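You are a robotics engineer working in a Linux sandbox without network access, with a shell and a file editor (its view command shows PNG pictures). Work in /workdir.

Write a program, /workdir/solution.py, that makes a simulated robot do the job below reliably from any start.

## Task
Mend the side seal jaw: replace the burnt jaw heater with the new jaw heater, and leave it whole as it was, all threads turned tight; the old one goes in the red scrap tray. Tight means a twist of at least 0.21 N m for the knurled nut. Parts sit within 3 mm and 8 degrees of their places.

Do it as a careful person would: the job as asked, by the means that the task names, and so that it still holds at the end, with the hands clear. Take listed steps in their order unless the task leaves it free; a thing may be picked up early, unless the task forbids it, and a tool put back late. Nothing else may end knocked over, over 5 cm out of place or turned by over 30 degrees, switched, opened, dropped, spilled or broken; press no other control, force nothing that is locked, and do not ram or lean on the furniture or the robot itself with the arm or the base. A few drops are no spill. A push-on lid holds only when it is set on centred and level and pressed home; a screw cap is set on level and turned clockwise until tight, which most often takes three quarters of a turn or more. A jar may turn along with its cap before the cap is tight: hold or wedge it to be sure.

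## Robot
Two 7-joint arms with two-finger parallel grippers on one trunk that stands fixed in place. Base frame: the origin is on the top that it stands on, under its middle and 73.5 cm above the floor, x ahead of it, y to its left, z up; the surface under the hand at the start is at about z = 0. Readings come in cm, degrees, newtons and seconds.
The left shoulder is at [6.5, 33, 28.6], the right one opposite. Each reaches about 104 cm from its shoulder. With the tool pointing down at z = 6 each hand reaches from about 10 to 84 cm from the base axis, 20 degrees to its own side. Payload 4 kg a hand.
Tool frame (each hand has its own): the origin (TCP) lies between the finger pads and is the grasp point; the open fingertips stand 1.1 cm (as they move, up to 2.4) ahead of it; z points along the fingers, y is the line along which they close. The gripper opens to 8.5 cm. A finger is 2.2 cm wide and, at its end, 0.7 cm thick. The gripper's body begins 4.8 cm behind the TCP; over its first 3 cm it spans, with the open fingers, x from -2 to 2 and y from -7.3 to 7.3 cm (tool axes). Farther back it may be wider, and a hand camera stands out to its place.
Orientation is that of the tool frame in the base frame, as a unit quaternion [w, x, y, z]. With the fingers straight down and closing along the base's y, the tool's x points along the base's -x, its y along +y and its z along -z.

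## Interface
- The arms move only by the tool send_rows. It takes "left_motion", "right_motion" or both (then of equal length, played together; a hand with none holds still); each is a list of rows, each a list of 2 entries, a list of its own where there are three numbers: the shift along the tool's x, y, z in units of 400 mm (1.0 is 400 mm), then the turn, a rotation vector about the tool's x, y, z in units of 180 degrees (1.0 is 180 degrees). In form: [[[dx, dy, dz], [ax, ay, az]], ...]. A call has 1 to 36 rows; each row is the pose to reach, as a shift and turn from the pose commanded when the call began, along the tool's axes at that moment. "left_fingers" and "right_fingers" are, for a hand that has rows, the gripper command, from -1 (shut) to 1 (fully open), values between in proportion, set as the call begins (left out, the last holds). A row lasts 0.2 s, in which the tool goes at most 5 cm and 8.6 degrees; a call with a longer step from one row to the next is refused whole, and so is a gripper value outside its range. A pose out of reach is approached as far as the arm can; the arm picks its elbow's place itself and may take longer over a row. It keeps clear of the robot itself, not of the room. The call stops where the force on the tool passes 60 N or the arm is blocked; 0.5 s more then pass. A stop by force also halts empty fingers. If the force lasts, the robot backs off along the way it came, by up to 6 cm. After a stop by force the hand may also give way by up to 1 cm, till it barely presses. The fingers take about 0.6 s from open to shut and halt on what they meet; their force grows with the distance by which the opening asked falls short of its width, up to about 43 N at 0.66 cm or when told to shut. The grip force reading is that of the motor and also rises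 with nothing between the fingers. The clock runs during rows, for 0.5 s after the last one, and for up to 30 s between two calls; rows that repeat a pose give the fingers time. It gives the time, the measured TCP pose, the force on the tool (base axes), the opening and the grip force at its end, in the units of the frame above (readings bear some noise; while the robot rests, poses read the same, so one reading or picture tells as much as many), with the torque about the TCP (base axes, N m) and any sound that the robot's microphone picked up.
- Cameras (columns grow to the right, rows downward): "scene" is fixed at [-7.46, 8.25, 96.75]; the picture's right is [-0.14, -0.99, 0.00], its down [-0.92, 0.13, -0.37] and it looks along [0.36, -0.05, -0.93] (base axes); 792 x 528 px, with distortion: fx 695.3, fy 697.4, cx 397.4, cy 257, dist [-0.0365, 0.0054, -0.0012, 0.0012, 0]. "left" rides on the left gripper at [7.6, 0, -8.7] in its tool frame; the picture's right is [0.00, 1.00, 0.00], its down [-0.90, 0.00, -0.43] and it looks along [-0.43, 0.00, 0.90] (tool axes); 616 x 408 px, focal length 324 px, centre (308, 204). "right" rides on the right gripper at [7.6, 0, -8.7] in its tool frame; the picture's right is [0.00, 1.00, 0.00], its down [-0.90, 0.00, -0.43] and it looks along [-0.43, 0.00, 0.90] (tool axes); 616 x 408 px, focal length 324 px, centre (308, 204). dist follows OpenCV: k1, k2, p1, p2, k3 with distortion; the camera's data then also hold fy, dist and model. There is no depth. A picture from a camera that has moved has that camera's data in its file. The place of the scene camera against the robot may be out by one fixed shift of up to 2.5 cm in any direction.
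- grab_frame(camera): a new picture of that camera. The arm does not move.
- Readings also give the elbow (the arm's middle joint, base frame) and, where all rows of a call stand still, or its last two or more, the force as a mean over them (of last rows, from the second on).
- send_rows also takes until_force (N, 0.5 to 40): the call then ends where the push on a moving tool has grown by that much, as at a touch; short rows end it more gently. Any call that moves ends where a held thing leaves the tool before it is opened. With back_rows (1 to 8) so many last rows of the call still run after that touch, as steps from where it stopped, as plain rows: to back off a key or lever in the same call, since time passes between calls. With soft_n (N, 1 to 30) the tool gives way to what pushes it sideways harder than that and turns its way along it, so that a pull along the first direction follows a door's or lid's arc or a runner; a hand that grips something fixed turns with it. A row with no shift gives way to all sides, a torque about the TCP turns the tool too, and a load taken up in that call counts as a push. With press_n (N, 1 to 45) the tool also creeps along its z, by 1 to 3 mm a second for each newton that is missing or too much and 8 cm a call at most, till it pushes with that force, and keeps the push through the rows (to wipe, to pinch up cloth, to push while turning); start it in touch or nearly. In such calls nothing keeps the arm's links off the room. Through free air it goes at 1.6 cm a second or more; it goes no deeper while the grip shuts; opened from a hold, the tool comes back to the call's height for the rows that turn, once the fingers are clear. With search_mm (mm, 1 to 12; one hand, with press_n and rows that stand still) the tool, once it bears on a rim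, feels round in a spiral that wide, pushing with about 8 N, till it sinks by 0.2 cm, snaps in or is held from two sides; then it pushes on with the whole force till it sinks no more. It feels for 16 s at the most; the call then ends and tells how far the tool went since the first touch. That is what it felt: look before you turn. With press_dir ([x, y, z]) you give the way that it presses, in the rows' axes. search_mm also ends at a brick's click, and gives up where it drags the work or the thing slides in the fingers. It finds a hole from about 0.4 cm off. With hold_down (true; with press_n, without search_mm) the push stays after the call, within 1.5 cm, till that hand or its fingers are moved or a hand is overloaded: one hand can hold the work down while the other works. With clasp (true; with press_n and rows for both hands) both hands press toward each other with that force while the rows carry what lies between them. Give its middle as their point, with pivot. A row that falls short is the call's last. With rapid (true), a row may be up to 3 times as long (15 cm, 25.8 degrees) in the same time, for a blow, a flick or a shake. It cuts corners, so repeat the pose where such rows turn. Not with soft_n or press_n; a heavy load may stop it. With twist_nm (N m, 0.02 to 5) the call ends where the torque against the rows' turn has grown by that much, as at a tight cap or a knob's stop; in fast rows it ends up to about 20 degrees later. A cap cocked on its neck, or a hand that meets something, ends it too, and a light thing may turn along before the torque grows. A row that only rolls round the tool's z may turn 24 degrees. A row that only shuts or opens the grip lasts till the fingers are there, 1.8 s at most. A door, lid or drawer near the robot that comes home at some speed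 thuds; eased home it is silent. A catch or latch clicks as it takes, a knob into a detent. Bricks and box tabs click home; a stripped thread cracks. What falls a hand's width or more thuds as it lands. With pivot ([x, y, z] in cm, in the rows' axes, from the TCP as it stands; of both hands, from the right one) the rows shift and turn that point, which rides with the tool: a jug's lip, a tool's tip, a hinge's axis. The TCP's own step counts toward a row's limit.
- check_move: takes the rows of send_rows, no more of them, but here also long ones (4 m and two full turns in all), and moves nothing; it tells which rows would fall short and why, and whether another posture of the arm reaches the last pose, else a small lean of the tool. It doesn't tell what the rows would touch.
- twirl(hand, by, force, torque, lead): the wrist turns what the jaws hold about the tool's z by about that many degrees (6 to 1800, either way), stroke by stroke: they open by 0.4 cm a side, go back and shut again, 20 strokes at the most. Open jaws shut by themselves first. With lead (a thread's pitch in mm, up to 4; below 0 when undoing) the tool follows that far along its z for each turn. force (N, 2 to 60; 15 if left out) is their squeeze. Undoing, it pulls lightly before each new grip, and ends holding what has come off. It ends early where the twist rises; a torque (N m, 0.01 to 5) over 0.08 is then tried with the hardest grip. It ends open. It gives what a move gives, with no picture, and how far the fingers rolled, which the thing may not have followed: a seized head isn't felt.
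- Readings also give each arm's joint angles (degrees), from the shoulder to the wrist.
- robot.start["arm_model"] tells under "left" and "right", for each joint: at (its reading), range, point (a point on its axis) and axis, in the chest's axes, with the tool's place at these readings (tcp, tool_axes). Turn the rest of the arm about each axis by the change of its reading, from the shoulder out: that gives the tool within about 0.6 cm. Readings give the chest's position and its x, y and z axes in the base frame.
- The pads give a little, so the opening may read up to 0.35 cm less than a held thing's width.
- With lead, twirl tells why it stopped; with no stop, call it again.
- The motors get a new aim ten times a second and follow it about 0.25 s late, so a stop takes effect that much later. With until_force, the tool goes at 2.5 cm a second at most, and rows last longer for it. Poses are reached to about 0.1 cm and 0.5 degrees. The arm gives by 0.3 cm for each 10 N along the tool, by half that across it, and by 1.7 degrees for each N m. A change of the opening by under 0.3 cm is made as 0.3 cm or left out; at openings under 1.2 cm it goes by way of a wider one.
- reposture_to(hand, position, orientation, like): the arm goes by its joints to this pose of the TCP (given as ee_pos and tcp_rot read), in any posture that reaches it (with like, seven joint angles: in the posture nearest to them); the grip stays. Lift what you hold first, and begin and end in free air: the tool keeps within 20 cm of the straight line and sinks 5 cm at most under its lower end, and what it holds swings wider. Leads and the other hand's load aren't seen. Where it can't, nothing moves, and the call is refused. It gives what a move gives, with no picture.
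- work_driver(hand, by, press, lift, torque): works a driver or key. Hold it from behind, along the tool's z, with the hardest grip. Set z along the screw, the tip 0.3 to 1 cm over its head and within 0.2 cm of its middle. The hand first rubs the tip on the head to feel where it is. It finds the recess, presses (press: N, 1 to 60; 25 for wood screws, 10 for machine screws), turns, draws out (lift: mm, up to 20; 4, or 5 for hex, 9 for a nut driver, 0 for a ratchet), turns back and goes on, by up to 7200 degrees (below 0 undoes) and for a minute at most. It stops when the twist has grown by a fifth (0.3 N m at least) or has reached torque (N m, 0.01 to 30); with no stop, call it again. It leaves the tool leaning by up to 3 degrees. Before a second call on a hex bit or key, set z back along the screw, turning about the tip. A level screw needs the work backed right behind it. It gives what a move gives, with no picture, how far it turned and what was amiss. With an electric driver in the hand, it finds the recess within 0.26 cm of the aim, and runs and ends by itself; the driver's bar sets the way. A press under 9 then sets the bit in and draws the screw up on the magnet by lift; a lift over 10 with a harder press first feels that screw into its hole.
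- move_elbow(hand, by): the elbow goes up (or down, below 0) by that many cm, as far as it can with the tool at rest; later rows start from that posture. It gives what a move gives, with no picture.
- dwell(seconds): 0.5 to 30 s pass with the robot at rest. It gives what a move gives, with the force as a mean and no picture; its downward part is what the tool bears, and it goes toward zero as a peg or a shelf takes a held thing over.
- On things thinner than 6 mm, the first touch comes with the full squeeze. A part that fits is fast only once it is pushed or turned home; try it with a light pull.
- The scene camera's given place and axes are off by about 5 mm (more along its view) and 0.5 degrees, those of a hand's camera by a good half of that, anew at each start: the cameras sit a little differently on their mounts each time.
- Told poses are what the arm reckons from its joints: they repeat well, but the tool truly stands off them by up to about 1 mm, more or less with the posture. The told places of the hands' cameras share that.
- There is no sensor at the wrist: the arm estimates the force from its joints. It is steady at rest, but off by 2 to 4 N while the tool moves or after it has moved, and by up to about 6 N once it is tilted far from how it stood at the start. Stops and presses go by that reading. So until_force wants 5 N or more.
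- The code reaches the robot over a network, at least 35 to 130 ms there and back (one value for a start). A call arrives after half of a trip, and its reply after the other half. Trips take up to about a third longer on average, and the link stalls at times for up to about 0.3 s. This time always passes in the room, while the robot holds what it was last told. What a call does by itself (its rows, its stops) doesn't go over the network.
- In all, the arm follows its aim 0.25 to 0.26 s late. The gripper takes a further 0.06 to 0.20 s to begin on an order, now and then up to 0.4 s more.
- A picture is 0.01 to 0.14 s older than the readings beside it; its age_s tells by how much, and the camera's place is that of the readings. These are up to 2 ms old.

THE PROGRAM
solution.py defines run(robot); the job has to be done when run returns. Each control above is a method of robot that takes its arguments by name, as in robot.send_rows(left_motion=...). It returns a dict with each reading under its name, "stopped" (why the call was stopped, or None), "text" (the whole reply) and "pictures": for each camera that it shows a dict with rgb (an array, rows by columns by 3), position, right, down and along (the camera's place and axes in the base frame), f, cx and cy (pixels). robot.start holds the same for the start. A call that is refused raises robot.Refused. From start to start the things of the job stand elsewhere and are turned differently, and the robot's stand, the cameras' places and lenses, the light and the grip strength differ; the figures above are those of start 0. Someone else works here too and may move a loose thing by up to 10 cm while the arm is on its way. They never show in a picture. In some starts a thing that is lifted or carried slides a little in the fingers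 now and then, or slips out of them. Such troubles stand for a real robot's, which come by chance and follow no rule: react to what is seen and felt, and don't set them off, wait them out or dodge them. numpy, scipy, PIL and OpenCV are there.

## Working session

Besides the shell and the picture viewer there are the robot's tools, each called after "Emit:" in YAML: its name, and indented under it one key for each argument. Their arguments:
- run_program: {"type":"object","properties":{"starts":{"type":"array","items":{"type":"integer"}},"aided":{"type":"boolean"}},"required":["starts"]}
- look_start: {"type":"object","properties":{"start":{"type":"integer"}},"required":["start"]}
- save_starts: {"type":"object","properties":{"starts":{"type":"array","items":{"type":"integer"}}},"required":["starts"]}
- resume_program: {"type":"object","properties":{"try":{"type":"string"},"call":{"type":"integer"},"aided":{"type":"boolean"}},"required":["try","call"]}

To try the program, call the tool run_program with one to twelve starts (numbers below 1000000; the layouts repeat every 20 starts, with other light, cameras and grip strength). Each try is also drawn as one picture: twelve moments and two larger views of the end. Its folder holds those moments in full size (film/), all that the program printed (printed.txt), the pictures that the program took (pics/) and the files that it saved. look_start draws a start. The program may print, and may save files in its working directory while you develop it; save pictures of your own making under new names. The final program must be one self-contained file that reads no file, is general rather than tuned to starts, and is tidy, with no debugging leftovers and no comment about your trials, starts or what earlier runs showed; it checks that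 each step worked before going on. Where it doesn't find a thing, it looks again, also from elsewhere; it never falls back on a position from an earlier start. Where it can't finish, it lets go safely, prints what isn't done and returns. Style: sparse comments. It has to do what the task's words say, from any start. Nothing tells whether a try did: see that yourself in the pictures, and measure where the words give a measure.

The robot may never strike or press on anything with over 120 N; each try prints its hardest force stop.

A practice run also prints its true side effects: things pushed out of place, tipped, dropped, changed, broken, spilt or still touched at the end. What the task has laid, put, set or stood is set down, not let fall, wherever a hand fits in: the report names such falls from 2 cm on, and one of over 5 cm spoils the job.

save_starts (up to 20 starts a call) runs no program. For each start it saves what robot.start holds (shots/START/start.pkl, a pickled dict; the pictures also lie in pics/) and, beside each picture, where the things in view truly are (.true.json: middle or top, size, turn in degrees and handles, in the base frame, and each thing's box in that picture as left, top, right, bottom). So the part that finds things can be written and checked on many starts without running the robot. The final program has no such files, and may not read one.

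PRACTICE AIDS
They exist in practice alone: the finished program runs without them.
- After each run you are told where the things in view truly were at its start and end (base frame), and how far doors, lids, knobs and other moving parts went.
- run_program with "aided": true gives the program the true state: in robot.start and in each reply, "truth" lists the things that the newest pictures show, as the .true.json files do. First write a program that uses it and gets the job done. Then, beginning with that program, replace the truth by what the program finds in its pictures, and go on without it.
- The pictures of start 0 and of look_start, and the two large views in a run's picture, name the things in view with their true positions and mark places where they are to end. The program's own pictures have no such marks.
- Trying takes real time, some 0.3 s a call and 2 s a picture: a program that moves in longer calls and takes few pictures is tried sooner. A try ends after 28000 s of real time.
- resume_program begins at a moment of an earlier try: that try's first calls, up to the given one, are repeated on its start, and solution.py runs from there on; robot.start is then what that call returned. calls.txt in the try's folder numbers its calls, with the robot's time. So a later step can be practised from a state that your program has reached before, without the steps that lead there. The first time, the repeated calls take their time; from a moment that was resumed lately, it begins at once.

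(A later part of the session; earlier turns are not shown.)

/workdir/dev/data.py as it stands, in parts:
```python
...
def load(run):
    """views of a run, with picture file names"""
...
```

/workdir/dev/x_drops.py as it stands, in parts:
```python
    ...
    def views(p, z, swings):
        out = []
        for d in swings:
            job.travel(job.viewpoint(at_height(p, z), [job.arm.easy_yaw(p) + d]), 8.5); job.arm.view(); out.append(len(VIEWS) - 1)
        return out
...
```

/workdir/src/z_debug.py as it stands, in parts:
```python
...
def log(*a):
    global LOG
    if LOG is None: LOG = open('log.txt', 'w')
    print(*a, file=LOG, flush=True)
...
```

```bash
cd /workdir && awk '/STEP scrap/,/STEP fit the new/' runs/019_start6/log.txt | grep -v "^ *File\|^    \(raise\|self\|return\|mender\)" | cut -c1-190 | head -70
```

```text
STEP scrap the burnt heater call 159 t 370.6
  160 t370.6 grab_frame l n [13.42, 3.57, 29.56] yp[-251.0, -0.0] g5.47 F[0.6, -2.1, 0.8] J[90, 0, 14, 108, 0, 71, -5]   view 23
sight jaw [13.38, 3.54, -0.0] u [-0.0, -0.0, 1.0] score 0.71 sup 0.67 err [0.08, 0.04, 0.0] tilt 0 dyaw 0.3
  161 t372.0 send_rows l n1 [13.41, 3.56, 31.03] yp[-251.0, -0.0] g5.5 F[2.1, 0.4, -1.7] J[90, 0, 14, 106, 0, 74, -5]   
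  162 t373.3 send_rows l n1 [12.68, 5.54, 30.96] yp[-251.0, 0.0] g3.58 F[0.6, -0.4, 0.5] J[90, -3, 13, 109, 1, 74, -6]   
  163 t375.5 send_rows l n8 [12.75, 5.56, 15.09] yp[-251.0, 0.0] g3.58 F[-1.6, 0.1, 0.4] J[92, 11, 18, 129, -5, 41, 1]   
  164 t377.4 send_rows l n7 [12.63, 5.48, 11.59] yp[-250.0, -0.0] g3.58 F[-2.4, 1.3, 0.8] J[89, 16, 16, 132, -9, 33, 4] until_force   
  165 t377.4 grab_frame l n [12.63, 5.48, 11.59] yp[-250.0, -0.0] g3.58 F[-2.4, 1.3, 0.8] J[89, 16, 16, 132, -9, 33, 4]   view 24
shows burnt heater 0.68 jaw [13.35, 3.55, -0.0] u [-0.0, -0.0, 1.0] score 0.83 sup 0.76 err [0.05, 0.05, 0.0] tilt 0 dyaw 0.4
  166 t378.8 send_rows l n1 [12.62, 5.49, 11.6] yp[-250.0, -0.0] g1.6 F[-2.6, 1.1, 1.2] J[89, 16, 16, 132, -9, 33, 4]   
  167 t382.2 send_rows l n14 [12.54, 5.48, 27.69] yp[-250.0, -0.0] g1.6 F[-0.5, -0.7, -0.1] J[91, -2, 15, 114, 0, 67, -6]   
  168 t383.1 send_rows l n2 [14.07, 0.46, 27.65] yp[-254.0, -0.0] g1.6 F[0.7, 0.0, -0.3] J[90, 6, 15, 107, -1, 68, 0]   
INJECT burnt heater [14.1, 0.5, 23.2]
  169 t384.3 send_rows l n2 [14.04, 0.48, 27.66] yp[-254.0, -0.0] g2.24 F[0.6, -0.2, 0.4] J[90, 6, 15, 107, -1, 68, 0]   
  170 t385.6 send_rows l n1 [14.05, 0.49, 27.66] yp[-254.0, -0.0] g0.0 F[0.6, -0.1, 0.3] J[90, 6, 15, 107, -1, 68, 0]   
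OOPS the burnt heater slipped out of the fingers call 170
    ~~~~~~~~~~^^^^^^^^^^^^^^^^^^^^^^^^^^^^^^^^^^^^^^^^^^^^^^^^^^^^^^^^^^^^^^^^^^^^^^^^^^^^^^^^^^^^^^^^^^^^^^^^^^^^^
    ~~~~~~~~~~~^^^^^^^^^
    ~~~~~~~~~~^^^^^^^^^^^^^^^^^^^^^^^^^^^^^^^^^^^^^^^^^^^^^^^^^^^^^^^^^^^^^^^^^^^^
<run_path>.Failed: the burnt heater slipped out of the fingers

  171 t386.4 send_rows l n1 [14.05, 0.5, 30.2] yp[-254.0, -0.0] g0.0 F[0.0, -1.3, -0.9] J[90, 4, 14, 103, -1, 72, -1]   
  172 t390.0 send_rows l n15 [14.06, 0.55, 26.33] yp[-156.0, 0.0] g8.51 F[-1.1, 1.6, -0.7] J[99, 6, 26, 109, -3, 66, -96]   
  173 t390.9 send_rows l n2 [14.08, 0.57, 23.96] yp[-156.0, 0.0] g8.51 F[0.1, 0.1, 0.4] J[98, 8, 26, 112, -4, 61, -94]   
  174 t390.9 grab_frame l n [14.08, 0.57, 23.96] yp[-156.0, 0.0] g8.51 F[0.1, 0.1, 0.4] J[98, 8, 26, 112, -4, 61, -94]   view 25
  175 t391.8 send_rows l n1 [14.07, 0.57, 26.55] yp[-156.0, 0.0] g8.51 F[1.7, -1.3, -0.6] J[98, 6, 25, 108, -3, 66, -96]   
  176 t395.4 send_rows l n15 [14.11, 0.5, 30.0] yp[-256.0, -0.0] g8.51 F[0.1, -1.3, -0.1] J[89, 4, 14, 103, -1, 72, 1]   
  177 t396.2 send_rows l n1 [14.01, 0.42, 29.57] yp[-256.0, 1.0] g8.51 F[-0.6, -0.4, 1.2] J[88, 5, 14, 103, -1, 72, 2]   
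  178 t396.2 grab_frame l n [14.01, 0.42, 29.57] yp[-256.0, 1.0] g8.51 F[-0.6, -0.4, 1.2] J[88, 5, 14, 103, -1, 72, 2]   view 26
  179 t397.0 send_rows l n1 [14.02, 0.51, 30.18] yp[-256.0, 1.0] g8.51 F[-1.0, 0.8, 1.4] J[88, 5, 14, 103, -1, 73, 2]   
  180 t400.8 send_rows l n16 [14.07, 0.45, 23.91] yp[4.0, -0.0] g8.51 F[-0.1, -1.0, -0.3] J[84, 8, 10, 111, -2, 61, 102]   
  181 t400.8 grab_frame l n [14.07, 0.45, 23.91] yp[4.0, -0.0] g8.51 F[-0.1, -1.0, -0.3] J[84, 8, 10, 111, -2, 61, 102]   view 27
candidate burnt heater [23.01, -22.3, 1.2] u [-0.31, 0.95, -0.0] score 0.57 sup 0.73 err [0.01, 0.1, 0.1] tilt 88
  182 t404.7 send_rows l n9 [23.08, -22.25, 21.62] yp[7.0, -0.0] g8.51 F[1.3, -0.4, -0.1] J[79, 41, 12, 64, -8, 76, 106]   
  183 t406.2 send_rows l n5 [22.96, -22.3, 13.2] yp[7.0, -0.0] g8.51 F[-0.3, -0.7, 1.9] J[79, 45, 12, 72, -10, 64, 107]   
  184 t406.2 grab_frame l n [22.96, -22.3, 13.2] yp[7.0, -0.0] g8.51 F[-0.3, -0.7, 1.9] J[79, 45, 12, 72, -10, 64, 107]   view 28
  185 t407.9 send_rows l n4 [22.96, -22.31, 21.67] yp[7.0, -0.0] g8.51 F[-1.7, -1.2, -0.2] J[80, 41, 14, 64, -9, 76, 106]   
  186 t411.9 send_rows l n17 [22.98, -22.28, 13.16] yp[-253.0, 0.0] g8.51 F[-0.8, 0.1, -2.0] J[91, 48, 36, 72, -28, 68, 19]   
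  187 t411.9 grab_frame l n [22.98, -22.28, 13.16] yp[-253.0, 0.0] g8.51 F[-0.8, 0.1, -2.0] J[91, 48, 36, 72, -28, 68, 19]   view 29
  188 t415.6 send_rows l n15 [23.03, -22.28, 13.12] yp[-153.0, 0.0] g8.51 F[-1.4, -0.5, -1.0] J[100, 55, 58, 73, -46, 76, -70]   
  189 t415.6 grab_frame l n [23.03, -22.28, 13.12] yp[-153.0, 0.0] g8.51 F[-1.4, -0.5, -1.0] J[100, 55, 58, 73, -46, 76, -70]   view 30
examine burnt heater [23.03, -22.4, 1.19] u [-0.31, 0.95, -0.0] score 0.58 sup 0.63 err [0.03, -0.0, 0.09] tilt 88
leaning burnt heater [23.02, -22.41, 1.06] u [-0.31, 0.95, 0.04] score 0.63 sup 0.72 err [0.02, -0.01, -0.04] tilt 88
seen 61 True burnt heater [23.03, -22.4, 1.19] u [-0.31, 0.95, -0.0] score 0.58  err [0.03, -0.0, 0.09] tilt 88
STEP fit the new heater call 189 t 415.6
```

```bash
cd /workdir && cat > dev/lg.sh <<'E'
#!/bin/bash
# lg.sh RUN START FROM TO
awk -v a=$3 -v b=$4 '/^  [0-9]+ t/{c=$1} c>=a&&c<=b' /workdir/runs/$1_start$2/log.txt | grep -v "^ *File\|^    [a-z~^.)]\|^Traceback\|^$\|^<run_path" | sed 's/send_rows/sr/; s/stopped in row/@/; s/(left hand): //; s/(right hand): //; s/the force on the tool changed.*/touch/' | cut -c1-170
E
chmod +x dev/lg.sh; dev/lg.sh 019 13 326 378
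```

```text
  326 t697.3 sr r n20 [21.03, 17.96, 2.59] yp[8.0, 0.0] g2.76 F[-0.6, -1.3, 2.9] J[48, 60, -48, 87, 50, 57, 77] until_force @ 18 touch
  327 t698.2 sr r n1 [21.04, 17.96, 2.58] yp[8.0, 0.0] g4.56 F[-0.1, -1.2, 2.3] J[48, 60, -48, 87, 50, 57, 77]   
  328 t699.4 sr r n3 [21.05, 17.9, 8.14] yp[8.0, 0.0] g4.56 F[0.1, 0.0, -0.1] J[46, 55, -51, 85, 46, 62, 80]   
  329 t700.6 sr r n3 [21.04, 17.96, 12.85] yp[-6.0, -0.0] g8.52 F[0.4, 0.5, 0.0] J[47, 50, -51, 82, 40, 67, 70]   
  330 t700.6 grab_frame r n [21.04, 17.96, 12.85] yp[-6.0, -0.0] g8.52 F[0.4, 0.5, 0.0] J[47, 50, -51, 82, 40, 67, 70]   view 67
  331 t704.2 sr r n15 [21.09, 18.0, 12.82] yp[-107.0, -0.0] g8.52 F[0.2, -0.7, 0.5] J[58, 43, -27, 83, 21, 59, -16]   
  332 t704.2 grab_frame r n [21.09, 18.0, 12.82] yp[-107.0, -0.0] g8.52 F[0.2, -0.7, 0.5] J[58, 43, -27, 83, 21, 59, -16]   view 68
  333 t707.9 sr r n15 [20.94, 17.88, 12.86] yp[-206.0, -0.0] g8.52 F[0.6, 0.5, 0.5] J[74, 39, 0, 84, 0, 57, -100]   
  334 t707.9 grab_frame r n [20.94, 17.88, 12.86] yp[-206.0, -0.0] g8.52 F[0.6, 0.5, 0.5] J[74, 39, 0, 84, 0, 57, -100]   view 69
examine second nut [21.08, 17.94, 0.8] u [0.0, -0.0, -1.0] score 0.71 sup 0.69 
leaning second nut [21.08, 17.95, 0.75] u [0.04, 0.02, -1.0] score 0.73 sup 0.71 
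seen 53 True second nut [21.08, 17.94, 0.8] u [0.0, -0.0, -1.0] score 0.71  
  335 t714.7 sr r n35 [20.51, 17.94, 26.61] yp[-65.0, 24.0] g4.92 F[0.5, -0.8, 1.1] J[72, 51, -28, 43, 32, 111, 25]   
  336 t715.5 sr r n11 [20.52, 17.94, 26.61] yp[-66.0, 24.0] g4.92 F[0.4, -0.9, 1.1] J[72, 51, -28, 43, 32, 111, 25]   
  337 t716.2 sr r n11 [20.52, 17.94, 26.61] yp[-66.0, 24.0] g4.92 F[0.4, -0.9, 1.1] J[72, 51, -28, 43, 32, 111, 25]   
  338 t717.0 sr r n11 [20.52, 17.94, 26.61] yp[-66.0, 24.0] g4.92 F[0.4, -0.9, 1.2] J[72, 51, -28, 43, 32, 111, 25]   
OOPS the arm fell short call 338
  339 t719.6 sr r n10 [21.11, 17.92, 9.65] yp[-107.0, 0.0] g5.52 F[-0.8, -0.4, 0.3] J[59, 45, -25, 85, 22, 55, -17]   
  340 t719.6 grab_frame r n [21.11, 17.92, 9.65] yp[-107.0, 0.0] g5.52 F[-0.8, -0.4, 0.3] J[59, 45, -25, 85, 22, 55, -17]   view 70
sight second nut [21.05, 17.98, 0.81] u [0.0, -0.0, -1.0] score 0.68 sup 0.65 
  341 t724.7 sr r n21 [20.19, 17.99, 18.85] yp[-2.0, 35.0] g4.92 F[-1.0, -0.5, 0.8] J[73, 43, -37, 86, 59, 80, 52]   
  342 t726.6 sr r n7 [20.14, 18.08, 6.27] yp[-1.0, 35.0] g4.92 F[0.9, -0.7, 0.8] J[75, 55, -32, 91, 68, 70, 39]   
  343 t728.6 sr r n7 [20.28, 17.96, 2.76] yp[-2.0, 35.0] g4.92 F[-0.3, 0.2, 0.7] J[76, 58, -31, 91, 70, 68, 36] until_force   
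  344 t728.6 grab_frame r n [20.28, 17.96, 2.76] yp[-2.0, 35.0] g4.92 F[-0.3, 0.2, 0.7] J[76, 58, -31, 91, 70, 68, 36]   view 71
shows second nut 0.57 second nut [21.01, 18.0, 0.81] u [0.0, 0.0, -1.0] score 0.52 sup 0.57 
  345 t730.5 sr r n1 [20.28, 17.96, 2.79] yp[-2.0, 35.0] g2.79 F[-0.4, 0.5, 1.0] J[76, 58, -31, 91, 70, 68, 36]   
  346 t732.3 sr r n4 [20.25, 17.93, 6.61] yp[-2.0, 35.0] g2.79 F[0.5, -0.7, -1.9] J[75, 54, -32, 91, 67, 70, 39]   
  347 t736.3 sr r n17 [45.74, 1.76, 5.79] yp[-61.0, -55.0] g2.79 F[-0.6, 0.0, -1.3] J[-18, 82, -67, 86, 17, 49, 91]   
  348 t737.1 sr r n1 [45.74, 1.75, 5.02] yp[-62.0, -55.0] g2.79 F[-0.3, -1.0, 0.8] J[-18, 82, -66, 86, 17, 48, 91]   
  349 t737.1 grab_frame r n [45.74, 1.75, 5.02] yp[-62.0, -55.0] g2.79 F[-0.3, -1.0, 0.8] J[-18, 82, -66, 86, 17, 48, 91]   view 72
hold second nut [44.83, 3.42, 4.36] u [-0.47, 0.88, -0.0] score 0.55 sup 0.51 err [0.03, -0.08, 0.06] tilt 90
  350 t741.1 sr r n20 [45.78, 1.74, 2.74] yp[-62.0, -54.0] g2.79 F[-1.4, 0.6, 1.7] J[-18, 84, -64, 86, 18, 47, 92] until_force @ 15 touch
  351 t742.0 sr r n1 [45.8, 1.73, 2.77] yp[-62.0, -54.0] g4.59 F[-1.6, -0.1, 2.7] J[-18, 84, -65, 86, 18, 47, 92]   
  352 t744.6 sr r n10 [45.89, 1.52, 27.21] yp[-62.0, -55.0] g4.59 F[-0.9, 0.1, 0.7] J[-20, 62, -77, 81, 6, 64, 80]   
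  353 t747.0 sr r n9 [44.89, 3.45, 22.66] yp[-37.0, -0.0] g8.52 F[-0.4, -1.0, 0.5] J[15, 46, -58, 73, 38, 81, 73]   
  354 t748.6 sr r n5 [44.91, 3.39, 14.15] yp[-37.0, -0.0] g8.52 F[0.1, -0.7, 1.4] J[15, 51, -54, 81, 42, 70, 69]   
  355 t748.6 grab_frame r n [44.91, 3.39, 14.15] yp[-37.0, -0.0] g8.52 F[0.1, -0.7, 1.4] J[15, 51, -54, 81, 42, 70, 69]   view 73
  356 t752.5 sr r n16 [42.6, 1.38, 21.67] yp[-137.0, -0.0] g8.52 F[1.1, -0.9, 1.0] J[23, 34, -34, 82, 20, 69, -16]   
  357 t753.9 sr r n4 [42.76, 1.34, 13.93] yp[-137.0, 0.0] g8.52 F[0.6, -0.7, 0.5] J[24, 40, -31, 88, 23, 59, -18]   
  358 t753.9 grab_frame r n [42.76, 1.34, 13.93] yp[-137.0, 0.0] g8.52 F[0.6, -0.7, 0.5] J[24, 40, -31, 88, 23, 59, -18]   view 74
  359 t755.4 sr r n4 [42.76, 1.33, 21.83] yp[-137.0, 0.0] g8.52 F[0.2, -0.8, -0.6] J[23, 35, -34, 81, 20, 70, -16]   
  360 t759.1 sr r n15 [44.83, 3.45, 26.25] yp[-237.0, -0.0] g8.52 F[-1.0, -1.3, 0.1] J[38, 33, -9, 70, 5, 78, -104]   
  361 t761.2 sr r n7 [45.02, 3.41, 14.13] yp[-237.0, -0.0] g8.52 F[-0.1, -1.5, 0.1] J[38, 39, -8, 82, 6, 59, -104]   
  362 t761.2 grab_frame r n [45.02, 3.41, 14.13] yp[-237.0, -0.0] g8.52 F[-0.1, -1.5, 0.1] J[38, 39, -8, 82, 6, 59, -104]   view 75
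examine second nut [44.84, 3.37, 1.35] u [-0.46, 0.89, 0.0] score 0.64 sup 0.58 err [-0.06, -0.03, -0.05] tilt 90
leaning second nut [44.85, 3.37, 1.33] u [-0.46, 0.89, -0.01] score 0.66 sup 0.59 err [-0.05, -0.03, -0.07] tilt 90
seen 37 True second nut [44.84, 3.37, 1.35] u [-0.46, 0.89, 0.0] score 0.64  err [-0.06, -0.03, -0.05] tilt 90
  363 t766.4 sr r n5 [44.93, 3.36, 26.46] yp[-237.0, 0.0] g8.52 F[0.0, -0.3, 1.0] J[38, 33, -10, 70, 5, 78, -104]   
  364 t773.5 sr r n31 [44.46, 4.24, 6.27] yp[-62.0, 35.0] g4.92 F[-0.4, -0.5, -0.4] J[62, 58, 4, 69, 26, 74, 47]   
  365 t774.3 sr r n1 [44.49, 4.08, 6.27] yp[-63.0, 35.0] g4.92 F[-0.3, 0.4, -0.5] J[62, 58, 5, 68, 26, 75, 46]   
  366 t776.3 sr r n7 [44.39, 4.17, 2.73] yp[-62.0, 35.0] g4.92 F[0.7, -0.7, 1.1] J[63, 62, 6, 70, 26, 71, 45] until_force   
  367 t776.3 grab_frame r n [44.39, 4.17, 2.73] yp[-62.0, 35.0] g4.92 F[0.7, -0.7, 1.1] J[63, 62, 6, 70, 26, 71, 45]   view 76
shows second nut 0.66 second nut [44.95, 3.26, 1.35] u [-0.47, 0.88, 0.0] score 0.35 sup 0.66 err [0.05, -0.14, -0.05] tilt 90
  368 t777.2 sr r n1 [44.62, 3.97, 2.84] yp[-62.0, 35.0] g4.92 F[0.4, -0.3, 0.7] J[62, 61, 5, 69, 26, 71, 46]   
  369 t778.4 sr r n1 [44.62, 3.97, 2.83] yp[-62.0, 35.0] g2.73 F[0.8, 0.1, 0.4] J[62, 61, 5, 69, 26, 71, 46]   
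  370 t779.6 sr r n3 [44.58, 3.88, 6.38] yp[-62.0, 35.0] g2.73 F[-0.4, -0.1, -1.5] J[62, 58, 5, 69, 26, 74, 47]   
  371 t784.4 sr r n21 [44.24, 3.28, 5.91] yp[-63.0, -55.0] g2.73 F[-1.6, -0.8, -0.1] J[-9, 68, -42, 90, -21, 45, 120]   
  372 t785.1 sr r n1 [44.3, 3.1, 4.53] yp[-62.0, -55.0] g2.73 F[-2.3, -0.3, -0.2] J[-8, 70, -42, 89, -21, 46, 120]   
  373 t785.1 grab_frame r n [44.3, 3.1, 4.53] yp[-62.0, -55.0] g2.73 F[-2.3, -0.3, -0.2] J[-8, 70, -42, 89, -21, 46, 120]   view 77
hold second nut [43.6, 4.41, 3.82] u [0.01, 0.0, 1.0] score 0.80 sup 0.75 err [-0.0, 0.01, -0.18] tilt 1
  374 t788.4 sr r n20 [44.45, 3.17, 2.78] yp[-62.0, -54.0] g2.73 F[-0.8, -0.3, 1.8] J[-8, 71, -41, 89, -20, 44, 120] until_force @ 12 touch
OOPS the second nut did not meet the table call 374
           ~~~~~~~~~~~~~^^^^^^^^^^^^^^^
  375 t789.7 sr r n3 [44.37, 3.09, 5.79] yp[-62.0, -55.0] g2.73 F[-1.0, -0.7, -1.2] J[-9, 68, -42, 90, -20, 45, 119]   
  376 t791.6 sr r n6 [57.66, -3.58, 5.92] yp[-62.0, -55.0] g2.73 F[-1.0, -0.7, 0.0] J[-8, 76, -38, 58, -15, 72, 115]   
  377 t792.4 sr r n1 [57.67, -3.7, 4.62] yp[-62.0, -56.0] g2.73 F[-1.1, -0.9, 1.8] J[-9, 77, -38, 58, -15, 71, 117]   
  378 t792.4 grab_frame r n [57.67, -3.7, 4.62] yp[-62.0, -56.0] g2.73 F[-1.1, -0.9, 1.8] J[-9, 77, -38, 58, -15, 71, 117]   view 78
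hold second nut [56.98, -2.4, 3.97] u [0.0, -0.01, 1.0] score 0.76 sup 0.77 err [-0.02, 0.0, -0.03] tilt 0
```

```bash
cd /workdir && dev/lg.sh 019 15 318 380
```

```text
  318 t691.6 sr l n1 [21.76, -10.03, 4.68] yp[-4.0, -0.0] g4.56 F[-0.3, 0.5, -0.4] J[62, 41, -11, 103, 11, 37, 105]   
  319 t693.4 sr l n6 [22.55, -10.15, 12.85] yp[11.0, -0.0] g8.52 F[0.5, 0.0, -0.2] J[62, 33, -10, 98, 6, 50, 94]   
  320 t693.4 grab_frame l n [22.55, -10.15, 12.85] yp[11.0, -0.0] g8.52 F[0.5, 0.0, -0.2] J[62, 33, -10, 98, 6, 50, 94]   view 66
  321 t697.0 sr l n15 [22.46, -10.14, 12.86] yp[-249.0, -0.0] g8.52 F[0.7, 0.7, -0.9] J[81, 32, 18, 99, -12, 50, 12]   
  322 t697.0 grab_frame l n [22.46, -10.14, 12.86] yp[-249.0, -0.0] g8.52 F[0.7, 0.7, -0.9] J[81, 32, 18, 99, -12, 50, 12]   view 67
  323 t700.7 sr l n15 [22.4, -10.04, 12.76] yp[-149.0, -0.0] g8.52 F[0.9, 0.8, -1.6] J[98, 38, 45, 100, -31, 56, -72]   
  324 t701.5 sr l n1 [22.53, -10.13, 12.89] yp[-149.0, 0.0] g8.52 F[-0.3, 0.7, -0.9] J[97, 38, 45, 100, -31, 56, -71]   
  325 t701.5 grab_frame l n [22.53, -10.13, 12.89] yp[-149.0, 0.0] g8.52 F[-0.3, 0.7, -0.9] J[97, 38, 45, 100, -31, 56, -71]   view 68
examine second nut [22.52, -10.07, 0.8] u [-0.0, 0.0, -1.0] score 0.69 sup 0.68 
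leaning second nut [22.51, -10.07, 0.75] u [0.02, 0.02, -1.0] score 0.72 sup 0.67 
seen 52 True second nut [22.52, -10.07, 0.8] u [-0.0, 0.0, -1.0] score 0.69  
  326 t709.3 sr l n26 [21.77, -10.39, 9.71] yp[21.0, 35.0] g4.92 F[-0.5, -0.1, -0.7] J[97, 44, 10, 95, 31, 58, 49]   
  327 t710.2 sr l n2 [21.68, -10.44, 6.26] yp[21.0, 35.0] g4.92 F[-0.9, 0.0, -0.2] J[97, 48, 10, 96, 32, 54, 46]   
  328 t712.2 sr l n7 [21.73, -10.33, 2.75] yp[21.0, 35.0] g4.92 F[-1.2, 0.1, 0.1] J[97, 52, 10, 97, 32, 50, 44] until_force   
  329 t712.2 grab_frame l n [21.73, -10.33, 2.75] yp[21.0, 35.0] g4.92 F[-1.2, 0.1, 0.1] J[97, 52, 10, 97, 32, 50, 44]   view 69
shows second nut 0.62 second nut [22.54, -10.09, 0.81] u [0.0, 0.0, -1.0] score 0.56 sup 0.62 
  330 t714.2 sr l n1 [21.78, -10.31, 2.77] yp[21.0, 35.0] g2.79 F[-1.4, -0.3, -0.9] J[97, 52, 10, 96, 32, 51, 44]   
  331 t717.1 sr l n4 [21.8, -10.25, 6.53] yp[21.0, 35.0] g2.79 F[-1.4, 0.4, -0.5] J[97, 47, 11, 96, 31, 54, 48]   
  332 t720.3 sr l n13 [13.65, -17.67, 5.98] yp[-9.0, -55.0] g2.79 F[1.6, 1.1, -1.7] J[43, 76, -41, 59, -6, 84, 124]   
  333 t721.2 sr l n1 [13.71, -17.53, 5.11] yp[-9.0, -55.0] g2.79 F[0.6, 1.9, -2.7] J[43, 76, -40, 59, -5, 84, 124]   
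  334 t721.2 grab_frame l n [13.71, -17.53, 5.11] yp[-9.0, -55.0] g2.79 F[0.6, 1.9, -2.7] J[43, 76, -40, 59, -5, 84, 124]   view 70
hold second nut [11.86, -17.25, 4.33] u [-0.99, 0.16, -0.01] score 0.54 sup 0.48 err [0.06, -0.05, 0.03] tilt 90
  335 t724.2 sr l n20 [13.74, -17.62, 3.56] yp[-9.0, -54.0] g2.79 F[0.4, 1.1, 0.0] J[43, 78, -40, 59, -4, 82, 124] until_force @ 11 touch
OOPS the second nut did not meet the table call 335
           ~~~~~~~~~~~~~^^^^^^^^^^^^^^^
  336 t727.3 sr l n2 [13.75, -17.58, 5.78] yp[-9.0, -55.0] g2.79 F[0.9, 0.1, -1.2] J[43, 76, -41, 59, -5, 84, 123]   
  337 t733.0 sr l n26 [44.04, 20.3, 5.66] yp[51.0, -55.0] g2.79 F[-0.8, -0.6, -1.1] J[-24, 66, -30, 84, -13, 74, 138]   
  338 t733.8 sr l n1 [43.91, 20.27, 5.15] yp[51.0, -55.0] g2.79 F[0.6, 0.9, -0.7] J[-24, 66, -30, 85, -13, 73, 138]   
  339 t733.8 grab_frame l n [43.91, 20.27, 5.15] yp[51.0, -55.0] g2.79 F[0.6, 0.9, -0.7] J[-24, 66, -30, 85, -13, 73, 138]   view 71
hold second nut [42.74, 18.79, 4.4] u [-0.62, -0.78, 0.0] score 0.61 sup 0.58 err [0.04, -0.01, 0.1] tilt 90
  340 t738.2 sr l n20 [43.93, 20.37, 2.24] yp[51.0, -55.0] g2.79 F[0.8, -0.2, 0.7] J[-24, 69, -29, 83, -12, 71, 139] until_force @ 18 touch
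  341 t739.2 sr l n1 [43.93, 20.37, 2.23] yp[51.0, -55.0] g4.59 F[0.4, -0.2, 0.7] J[-24, 69, -29, 83, -12, 71, 139]   
  342 t740.2 sr l n2 [43.85, 20.34, 5.08] yp[51.0, -55.0] g4.59 F[1.9, 1.7, -0.8] J[-24, 66, -30, 84, -12, 73, 138]   
  343 t742.5 sr l n9 [42.8, 18.93, 13.44] yp[59.0, -0.0] g8.49 F[-0.2, 0.1, -1.2] J[11, 25, -13, 111, 8, 45, 93]   
  344 t742.5 grab_frame l n [42.8, 18.93, 13.44] yp[59.0, -0.0] g8.49 F[-0.2, 0.1, -1.2] J[11, 25, -13, 111, 8, 45, 93]   view 72
  345 t746.4 sr l n16 [42.74, 18.84, 21.63] yp[-201.0, -0.0] g8.49 F[0.6, 0.6, -1.0] J[31, 17, 13, 104, -4, 59, 4]   
  346 t748.0 sr l n5 [42.68, 18.98, 13.39] yp[-201.0, 0.0] g8.49 F[0.6, 0.6, 0.0] J[29, 25, 11, 112, -6, 45, 7]   
  347 t748.0 grab_frame l n [42.68, 18.98, 13.39] yp[-201.0, 0.0] g8.49 F[0.6, 0.6, 0.0] J[29, 25, 11, 112, -6, 45, 7]   view 73
  348 t749.4 sr l n4 [42.65, 18.99, 21.8] yp[-201.0, 0.0] g8.49 F[-0.7, -0.1, -0.5] J[30, 17, 12, 104, -4, 60, 4]   
  349 t753.4 sr l n17 [42.78, 18.86, 13.37] yp[-101.0, 0.0] g8.49 F[0.0, 0.9, -0.8] J[46, 27, 34, 112, -21, 47, -79]   
  350 t754.1 sr l n1 [42.75, 18.92, 13.53] yp[-101.0, -0.0] g8.49 F[0.0, 0.3, -0.7] J[46, 27, 35, 112, -20, 48, -79]   
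  351 t754.1 grab_frame l n [42.75, 18.92, 13.53] yp[-101.0, -0.0] g8.49 F[0.0, 0.3, -0.7] J[46, 27, 35, 112, -20, 48, -79]   view 74
examine second nut [42.94, 18.67, 1.35] u [-0.66, -0.75, 0.0] score 0.54 sup 0.48 err [-0.06, 0.07, -0.05] tilt 90
leaning second nut [42.92, 18.66, 1.34] u [-0.63, -0.77, 0.02] score 0.58 sup 0.56 err [-0.08, 0.06, -0.06] tilt 90
seen 38 True second nut [42.94, 18.67, 1.35] u [-0.66, -0.75, 0.0] score 0.54  err [-0.06, 0.07, -0.05] tilt 90
  352 t764.9 sr l n33 [42.36, 18.02, 14.44] yp[49.0, 35.0] g4.89 F[-1.2, 1.6, 0.0] J[45, 28, -4, 117, 49, 52, 45]   
  353 t766.5 sr l n5 [42.38, 18.05, 6.2] yp[49.0, 35.0] g4.89 F[-0.7, 0.7, -0.5] J[50, 40, 1, 120, 58, 42, 31]   
  354 t768.4 sr l n7 [42.44, 17.99, 2.81] yp[49.0, 35.0] g4.89 F[-0.4, 0.9, -0.2] J[51, 44, 3, 121, 62, 37, 24] until_force   
  355 t768.4 grab_frame l n [42.44, 17.99, 2.81] yp[49.0, 35.0] g4.89 F[-0.4, 0.9, -0.2] J[51, 44, 3, 121, 62, 37, 24]   view 75
shows second nut 0.60 second nut [43.14, 18.75, 1.35] u [-0.66, -0.75, 0.0] score 0.37 sup 0.60 err [0.14, 0.15, -0.05] tilt 90
  356 t769.4 sr l n1 [42.54, 18.19, 2.79] yp[49.0, 35.0] g4.89 F[-1.1, -0.6, -0.9] J[50, 45, 3, 120, 62, 38, 26]   
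  357 t771.0 sr l n1 [42.53, 18.19, 2.78] yp[49.0, 35.0] g2.85 F[-1.2, -0.8, -1.0] J[50, 45, 3, 120, 62, 38, 26]   
  358 t773.1 sr l n8 [42.54, 18.16, 9.37] yp[49.0, 35.0] g0.0 F[0.6, 0.7, -1.1] J[47, 35, -2, 119, 54, 46, 37] @ 6 the held thing left the tool; the commanded pose is now
OOPS the second nut slipped out of the fingers call 358
           ~~~~~~~~~~~~~^^^^^^^^^^^^^^^
  359 t774.0 sr l n2 [42.51, 18.18, 11.89] yp[49.0, 35.0] g0.0 F[-0.2, 0.8, -0.6] J[46, 32, -3, 118, 51, 49, 41]   
  360 t775.8 sr l n6 [43.16, 18.76, 23.99] yp[59.0, -0.0] g8.52 F[-0.8, 0.2, -0.6] J[0, 18, -28, 100, 9, 64, 91]   
  361 t775.8 grab_frame l n [43.16, 18.76, 23.99] yp[59.0, -0.0] g8.52 F[-0.8, 0.2, -0.6] J[0, 18, -28, 100, 9, 64, 91]   view 76
  362 t779.5 sr l n15 [43.01, 18.82, 24.0] yp[-201.0, 0.0] g8.52 F[0.4, 1.3, 0.0] J[14, 16, -8, 100, 3, 63, -3]   
  363 t779.5 grab_frame l n [43.01, 18.82, 24.0] yp[-201.0, 0.0] g8.52 F[0.4, 1.3, 0.0] J[14, 16, -8, 100, 3, 63, -3]   view 77
  364 t783.1 sr l n15 [43.12, 18.77, 23.97] yp[-101.0, 0.0] g8.52 F[-0.7, 0.2, -0.2] J[28, 16, 9, 101, -3, 63, -97]   
  365 t783.1 grab_frame l n [43.12, 18.77, 23.97] yp[-101.0, 0.0] g8.52 F[-0.7, 0.2, -0.2] J[28, 16, 9, 101, -3, 63, -97]   view 78
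candidate second nut [40.77, 16.86, 0.81] u [0.0, -0.0, 1.0] score 0.73 sup 0.55 
  366 t785.5 sr l n5 [40.71, 16.82, 12.82] yp[-105.0, 0.0] g8.52 F[-1.3, 0.9, -0.5] J[30, 24, 7, 114, -5, 43, -95]   
  367 t785.5 grab_frame l n [40.71, 16.82, 12.82] yp[-105.0, 0.0] g8.52 F[-1.3, 0.9, -0.5] J[30, 24, 7, 114, -5, 43, -95]   view 79
  368 t789.2 sr l n15 [40.75, 16.88, 12.81] yp[-205.0, 0.0] g8.52 F[0.9, 1.8, -1.2] J[11, 26, -18, 113, 12, 43, -12]   
  369 t789.2 grab_frame l n [40.75, 16.88, 12.81] yp[-205.0, 0.0] g8.52 F[0.9, 1.8, -1.2] J[11, 26, -18, 113, 12, 43, -12]   view 80
  370 t792.8 sr l n15 [40.79, 16.83, 12.86] yp[55.0, -0.0] g8.52 F[0.0, -0.5, -0.2] J[-8, 32, -47, 113, 31, 48, 70]   
  371 t792.8 grab_frame l n [40.79, 16.83, 12.86] yp[55.0, -0.0] g8.52 F[0.0, -0.5, -0.2] J[-8, 32, -47, 113, 31, 48, 70]   view 81
examine second nut [40.82, 16.88, 0.81] u [0.0, -0.0, -1.0] score 0.67 sup 0.72 
leaning second nut [40.82, 16.87, 0.82] u [-0.01, 0.0, -1.0] score 0.69 sup 0.71 
seen 52 True second nut [40.82, 16.88, 0.81] u [0.0, -0.0, -1.0] score 0.67  
  372 t800.1 sr l n15 [40.8, 16.91, 9.55] yp[-205.0, 0.0] g5.52 F[0.7, -1.1, -1.5] J[13, 29, -16, 115, 12, 38, -12]   
  373 t800.1 grab_frame l n [40.8, 16.91, 9.55] yp[-205.0, 0.0] g5.52 F[0.7, -1.1, -1.5] J[13, 29, -16, 115, 12, 38, -12]   view 82
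sight second nut [40.85, 16.91, 0.81] u [0.0, -0.0, -1.0] score 0.60 sup 0.59 
  374 t804.5 sr l n18 [41.54, 17.77, 6.02] yp[50.0, -55.0] g4.92 F[0.6, -0.8, -0.5] J[-39, 87, -75, 89, 30, 74, 97]   
  375 t806.7 sr l n8 [41.55, 17.76, 2.41] yp[50.0, -55.0] g4.92 F[0.7, 0.1, 0.2] J[-39, 90, -73, 88, 32, 72, 99] until_force   
  376 t806.7 grab_frame l n [41.55, 17.76, 2.41] yp[50.0, -55.0] g4.92 F[0.7, 0.1, 0.2] J[-39, 90, -73, 88, 32, 72, 99]   view 83
shows second nut 0.58 second nut [40.83, 16.89, 0.81] u [-0.0, -0.0, -1.0] score 0.58 sup 0.58 
  377 t808.1 sr l n1 [41.55, 17.78, 2.43] yp[50.0, -55.0] g2.76 F[0.6, 0.3, 0.3] J[-39, 90, -73, 88, 32, 72, 99]   
  378 t809.5 sr l n4 [41.58, 17.75, 6.17] yp[50.0, -55.0] g2.76 F[1.7, -0.2, -2.0] J[-39, 87, -75, 89, 29, 74, 97]   
  379 t812.0 sr l n35 [42.15, 19.03, 6.83] yp[-245.0, -23.0] g0.0 F[0.2, 0.5, -0.5] J[-24, 37, -40, 130, 29, 8, 28] @ 10 the held thing left the tool; the commanded pose 
OOPS the second nut slipped out of the fingers call 379
           ~~~~~~~~~~~~~^^^^^^^^^^^^^^^
  380 t814.6 sr l n10 [42.14, 18.95, 24.03] yp[59.0, -0.0] g8.49 F[0.2, 0.9, -1.0] J[-26, 30, -70, 101, 30, 70, 69]   
```

```bash
cd /workdir && dev/lg.sh 019 0 58 78 | grep -v " sr "; echo ...; dev/lg.sh 019 0 258 323 | grep -v " sr .*n[0-9]* .*g[358]\.[58]" | head -60
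```

```text
OOPS the first nut slipped out of the fingers call 58
  60 t157.7 grab_frame l n [33.41, 25.2, 23.96] yp[-96.0, 0.0] g8.48 F[-0.1, 0.8, -0.2] J[96, 1, 84, 120, -1, 60, -96]   view 8
  62 t161.4 grab_frame l n [33.37, 25.25, 23.97] yp[-196.0, 0.0] g8.48 F[0.6, 1.9, -0.6] J[86, 1, 73, 120, -1, 60, 3]   view 9
  64 t165.0 grab_frame l n [33.35, 25.21, 24.02] yp[64.0, 0.0] g8.48 F[-0.3, 0.3, 0.0] J[79, 0, 65, 120, 0, 60, 102]   view 10
candidate first nut [38.19, 23.14, 0.8] u [0.0, -0.0, -1.0] score 0.71 sup 0.68 
  68 t168.8 grab_frame l n [38.17, 23.14, 25.83] yp[63.0, -0.0] g8.48 F[0.5, -1.0, 1.3] J[72, 11, 66, 110, -12, 66, 115]   view 11
  72 t174.5 grab_frame l n [38.23, 23.14, 21.08] yp[-197.0, 0.0] g8.48 F[-0.2, 0.8, 0.6] J[77, 26, 83, 115, -29, 64, 36]   view 12
  76 t180.2 grab_frame l n [38.09, 23.19, 25.85] yp[-97.0, 0.0] g8.48 F[0.2, 0.7, 0.6] J[77, 48, 112, 110, -44, 92, -40]   view 13
examine first nut [38.15, 23.19, 0.8] u [0.0, -0.0, 1.0] score 0.74 sup 0.73 
leaning first nut [38.13, 23.19, 0.41] u [0.1, -0.04, 0.99] score 0.83 sup 0.81 
seen 24 True first nut [38.15, 23.19, 0.8] u [0.0, -0.0, 1.0] score 0.74  
STEP take off the second nut call 76 t 180.2
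...
  258 t498.8 grab_frame l n [38.11, 23.21, 21.12] yp[-197.0, 0.0] g5.52 F[-0.5, 0.6, 3.0] J[32, 11, 18, 114, -4, 56, 5]   view 56
sight first nut [38.37, 23.18, 0.8] u [0.0, -0.0, 1.0] score 0.79 sup 0.79 
  260 t504.6 sr l n22 [37.91, 23.64, 27.25] yp[-47.0, -0.0] g4.92 F[-0.6, 0.5, 0.6] J[48, 6, 35, 108, -4, 67, -145]   
  261 t507.4 sr l n11 [37.89, 23.75, 6.09] yp[-47.0, -0.0] g4.92 F[0.2, 1.0, 0.8] J[34, 30, 24, 127, -25, 28, -123]   
  262 t509.5 sr l n8 [37.87, 23.69, 2.6] yp[-47.0, -0.0] g4.92 F[0.2, -0.6, 1.6] J[30, 35, 18, 128, -30, 21, -119] until_force   
  263 t509.5 grab_frame l n [37.87, 23.69, 2.6] yp[-47.0, -0.0] g4.92 F[0.2, -0.6, 1.6] J[30, 35, 18, 128, -30, 21, -119]   view 57
shows first nut 0.56 first nut [37.98, 23.46, 0.8] u [0.0, -0.0, 1.0] score 0.56 sup 0.56 
  264 t510.4 sr l n1 [37.51, 23.92, 2.57] yp[-47.0, 0.0] g4.92 F[0.2, -0.8, 1.2] J[28, 34, 17, 129, -31, 20, -118]   
  265 t511.6 sr l n1 [37.51, 23.91, 2.57] yp[-47.0, 0.0] g2.8 F[0.4, -0.8, 1.1] J[28, 34, 17, 129, -31, 20, -118]   
  266 t516.0 sr l n19 [37.48, 23.96, 24.23] yp[-47.0, 0.0] g2.8 F[0.1, 1.0, -1.3] J[46, 7, 35, 113, -5, 61, -142]   
  267 t519.5 sr l n15 [27.32, 18.89, 18.89] yp[-144.0, -0.0] g2.8 F[0.7, 1.6, 1.0] J[49, 2, 16, 129, -1, 49, -68]   
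  268 t519.5 grab_frame l n [27.32, 18.89, 18.89] yp[-144.0, -0.0] g2.8 F[0.7, 1.6, 1.0] J[49, 2, 16, 129, -1, 49, -68]   view 58
hold first nut [26.68, 18.44, 16.88] u [-0.0, -0.0, 1.0] score 0.60 sup 0.65 err [0.08, 0.14, -0.22] tilt 180
sight jaw [28.7, 14.35, -0.0] u [0.0, -0.0, 1.0] score 0.87 sup 0.85 err [-0.0, -0.05, 0.0] tilt 0 dyaw 0.0
  269 t520.6 sr l n1 [27.39, 18.96, 18.22] yp[-144.0, 1.0] g2.8 F[-0.2, 0.5, 1.9] J[48, 3, 17, 130, -2, 47, -66]   
  270 t522.9 sr l n14 [27.41, 18.99, 16.91] yp[-144.0, 0.0] g2.8 F[-0.3, 1.1, 2.5] J[48, 5, 17, 131, -3, 44, -66] until_force @ 9 touch
  271 t522.9 grab_frame l n [27.41, 18.99, 16.91] yp[-144.0, 0.0] g2.8 F[-0.3, 1.1, 2.5] J[48, 5, 17, 131, -3, 44, -66]   view 59
hold first nut [26.68, 18.49, 14.82] u [0.0, 0.0, 1.0] score 0.56 sup 0.60 err [0.08, 0.09, -0.38] tilt 180 BIG
insert False True 0.52 first nut [26.7, 18.47, 14.82] u [0.0, 0.0, 1.0] score 0.00  err [0.1, 0.07, -0.38] tilt 180 BIG
  272 t527.8 sr l n5 [27.61, 19.2, 16.1] yp[-144.0, 1.0] g2.76 F[-1.6, 0.6, 1.1] J[46, 6, 17, 132, -4, 42, -63] search_mm @ 5 it sank and bears again, or is held from two
  273 t528.9 sr l n4 [27.61, 19.2, 16.1] yp[-144.0, 1.0] g2.76 F[-1.2, 0.6, 1.1] J[46, 6, 17, 132, -4, 42, -63] until_force @ 3 touch
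  274 t528.9 grab_frame l n [27.61, 19.2, 16.1] yp[-144.0, 1.0] g2.76 F[-1.2, 0.6, 1.1] J[46, 6, 17, 132, -4, 42, -63]   view 60
hold first nut [26.81, 18.66, 13.99] u [0.01, 0.01, 1.0] score 0.63 sup 0.73 err [0.01, 0.06, -0.31] tilt 180 BIG
insert True True -0.31 first nut [26.83, 18.63, 13.99] u [0.01, 0.01, 1.0] score 0.00  err [0.03, 0.03, -0.31] tilt 180 BIG
  279 t535.2 grab_frame l n [28.7, 14.25, 20.0] yp[-245.0, 0.0] g5.56 F[-1.6, 1.2, 0.5] J[43, 6, 4, 122, -1, 52, 26]   view 61
sight jaw [28.76, 14.38, -0.0] u [0.0, -0.0, 1.0] score 0.84 sup 0.81 err [0.06, -0.02, 0.0] tilt 0 dyaw -0.1
  280 t539.0 sr l n15 [26.83, 18.59, 19.64] yp[-144.0, -0.0] g3.76 F[-0.7, -0.4, 1.4] J[44, 1, 9, 128, 0, 50, -70]   
  281 t541.1 sr l n8 [26.81, 18.57, 15.99] yp[-144.0, -0.0] g3.76 F[-0.6, 0.4, 2.4] J[43, 6, 9, 133, -1, 42, -69] until_force   
  282 t541.1 grab_frame l n [26.81, 18.57, 15.99] yp[-144.0, -0.0] g3.76 F[-0.6, 0.4, 2.4] J[43, 6, 9, 133, -1, 42, -69]   view 62
shows first nut 0.24 jaw [28.69, 14.38, -0.0] u [-0.0, -0.0, 1.0] score 0.77 sup 0.71 err [-0.01, -0.02, 0.0] tilt 0 dyaw -0.2
OOPS the first nut is not between the fingers call 282
  283 t542.3 sr l n2 [26.78, 18.55, 19.14] yp[-144.0, -0.0] g3.76 F[-0.8, -1.3, -1.2] J[43, 2, 9, 129, 0, 49, -70]   
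  285 t545.8 grab_frame l n [28.82, 14.37, 19.94] yp[-245.0, 0.0] g5.56 F[-0.5, 0.6, -0.3] J[43, 6, 4, 122, -1, 52, 27]   view 63
sight jaw [28.79, 14.38, -0.0] u [-0.0, -0.0, 1.0] score 0.85 sup 0.80 err [0.09, -0.02, 0.0] tilt 0 dyaw -0.1
  286 t549.5 sr l n15 [26.83, 18.56, 19.52] yp[-144.0, 0.0] g3.76 F[0.2, -0.3, 0.1] J[44, 2, 10, 128, 0, 50, -70]   
  287 t551.5 sr l n7 [26.86, 18.55, 15.99] yp[-144.0, 0.0] g3.76 F[-0.2, -0.1, 0.2] J[44, 6, 10, 132, -2, 42, -68] until_force   
  288 t551.5 grab_frame l n [26.86, 18.55, 15.99] yp[-144.0, 0.0] g3.76 F[-0.2, -0.1, 0.2] J[44, 6, 10, 132, -2, 42, -68]   view 64
shows first nut 0.26 jaw [28.72, 14.37, -0.0] u [-0.0, -0.0, 1.0] score 0.76 sup 0.69 err [0.02, -0.03, 0.0] tilt 0 dyaw -0.1
  319 t658.0 twirl l n [26.75, 18.59, 15.46] yp[-224.0, -0.0] g4.28 F[0.1, 0.9, 0.4] J[14, 8, -23, 132, 5, 40, 3] the twist at the wrist rose to the torque asked for  
  320 t659.0 sr l n2 [26.74, 18.6, 18.53] yp[-224.0, -0.0] g4.28 F[1.0, 1.3, -0.1] J[12, 4, -23, 129, 2, 48, 7]   
  323 t661.1 grab_frame l n [28.81, 14.41, 20.01] yp[-245.0, 0.0] g5.56 F[0.6, 0.4, 0.3] J[14, 8, -27, 121, 5, 52, 21]   view 65
sight jaw [28.78, 14.39, -0.0] u [0.0, -0.0, 1.0] score 0.85 sup 0.82 err [-0.02, -0.01, 0.0] tilt 0 dyaw -0.2
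heights [(0.65, np.float64(13.36)), (0.32, np.float64(14.49)), (0.08, np.float64(15.05))] jaw [28.78, 14.39, -0.0] u [0.0, -0.0, 1.0] score 0.00  err [-0.02, -0.01, 0.0] 
height -0.34 jaw [28.78, 14.39, -0.0] u [0.0, -0.0, 1.0] score 0.00  err [-0.02, -0.01, 0.0] tilt 0 dyaw -0.2
STEP fit the second nut call 323 t 661.1
```

```bash
cd /workdir && python3 - <<'E'
import json,numpy as np
for s in (18,3):
    V=json.load(open(f'runs/019_start{s}/views.json')); last=None
    for i,v in enumerate(V):
        for t in v['truth'] or []:
            if t['name']=='leaflet':
                c=np.round(t['centre'],1).tolist()
                if c!=last: print(s,i,v['call'],c,t['yaw'],v['step'], 'prev seen at call', lastcall if last else None); last=c
                lastcall=v['call']
E
```

```text
18 0 3 [59.8, 24.9, 13.3] -84.0 find the jaw, the heater holder and the tray prev seen at call None
18 68 297 [60.9, 23.6, 13.3] -87.0 fit the heat guard prev seen at call 273
3 0 3 [64.8, 20.2, 13.3] -94.0 find the jaw, the heater holder and the tray prev seen at call None
3 12 107 [64.9, 20.3, 13.3] -94.0 take off the second nut prev seen at call 68
```

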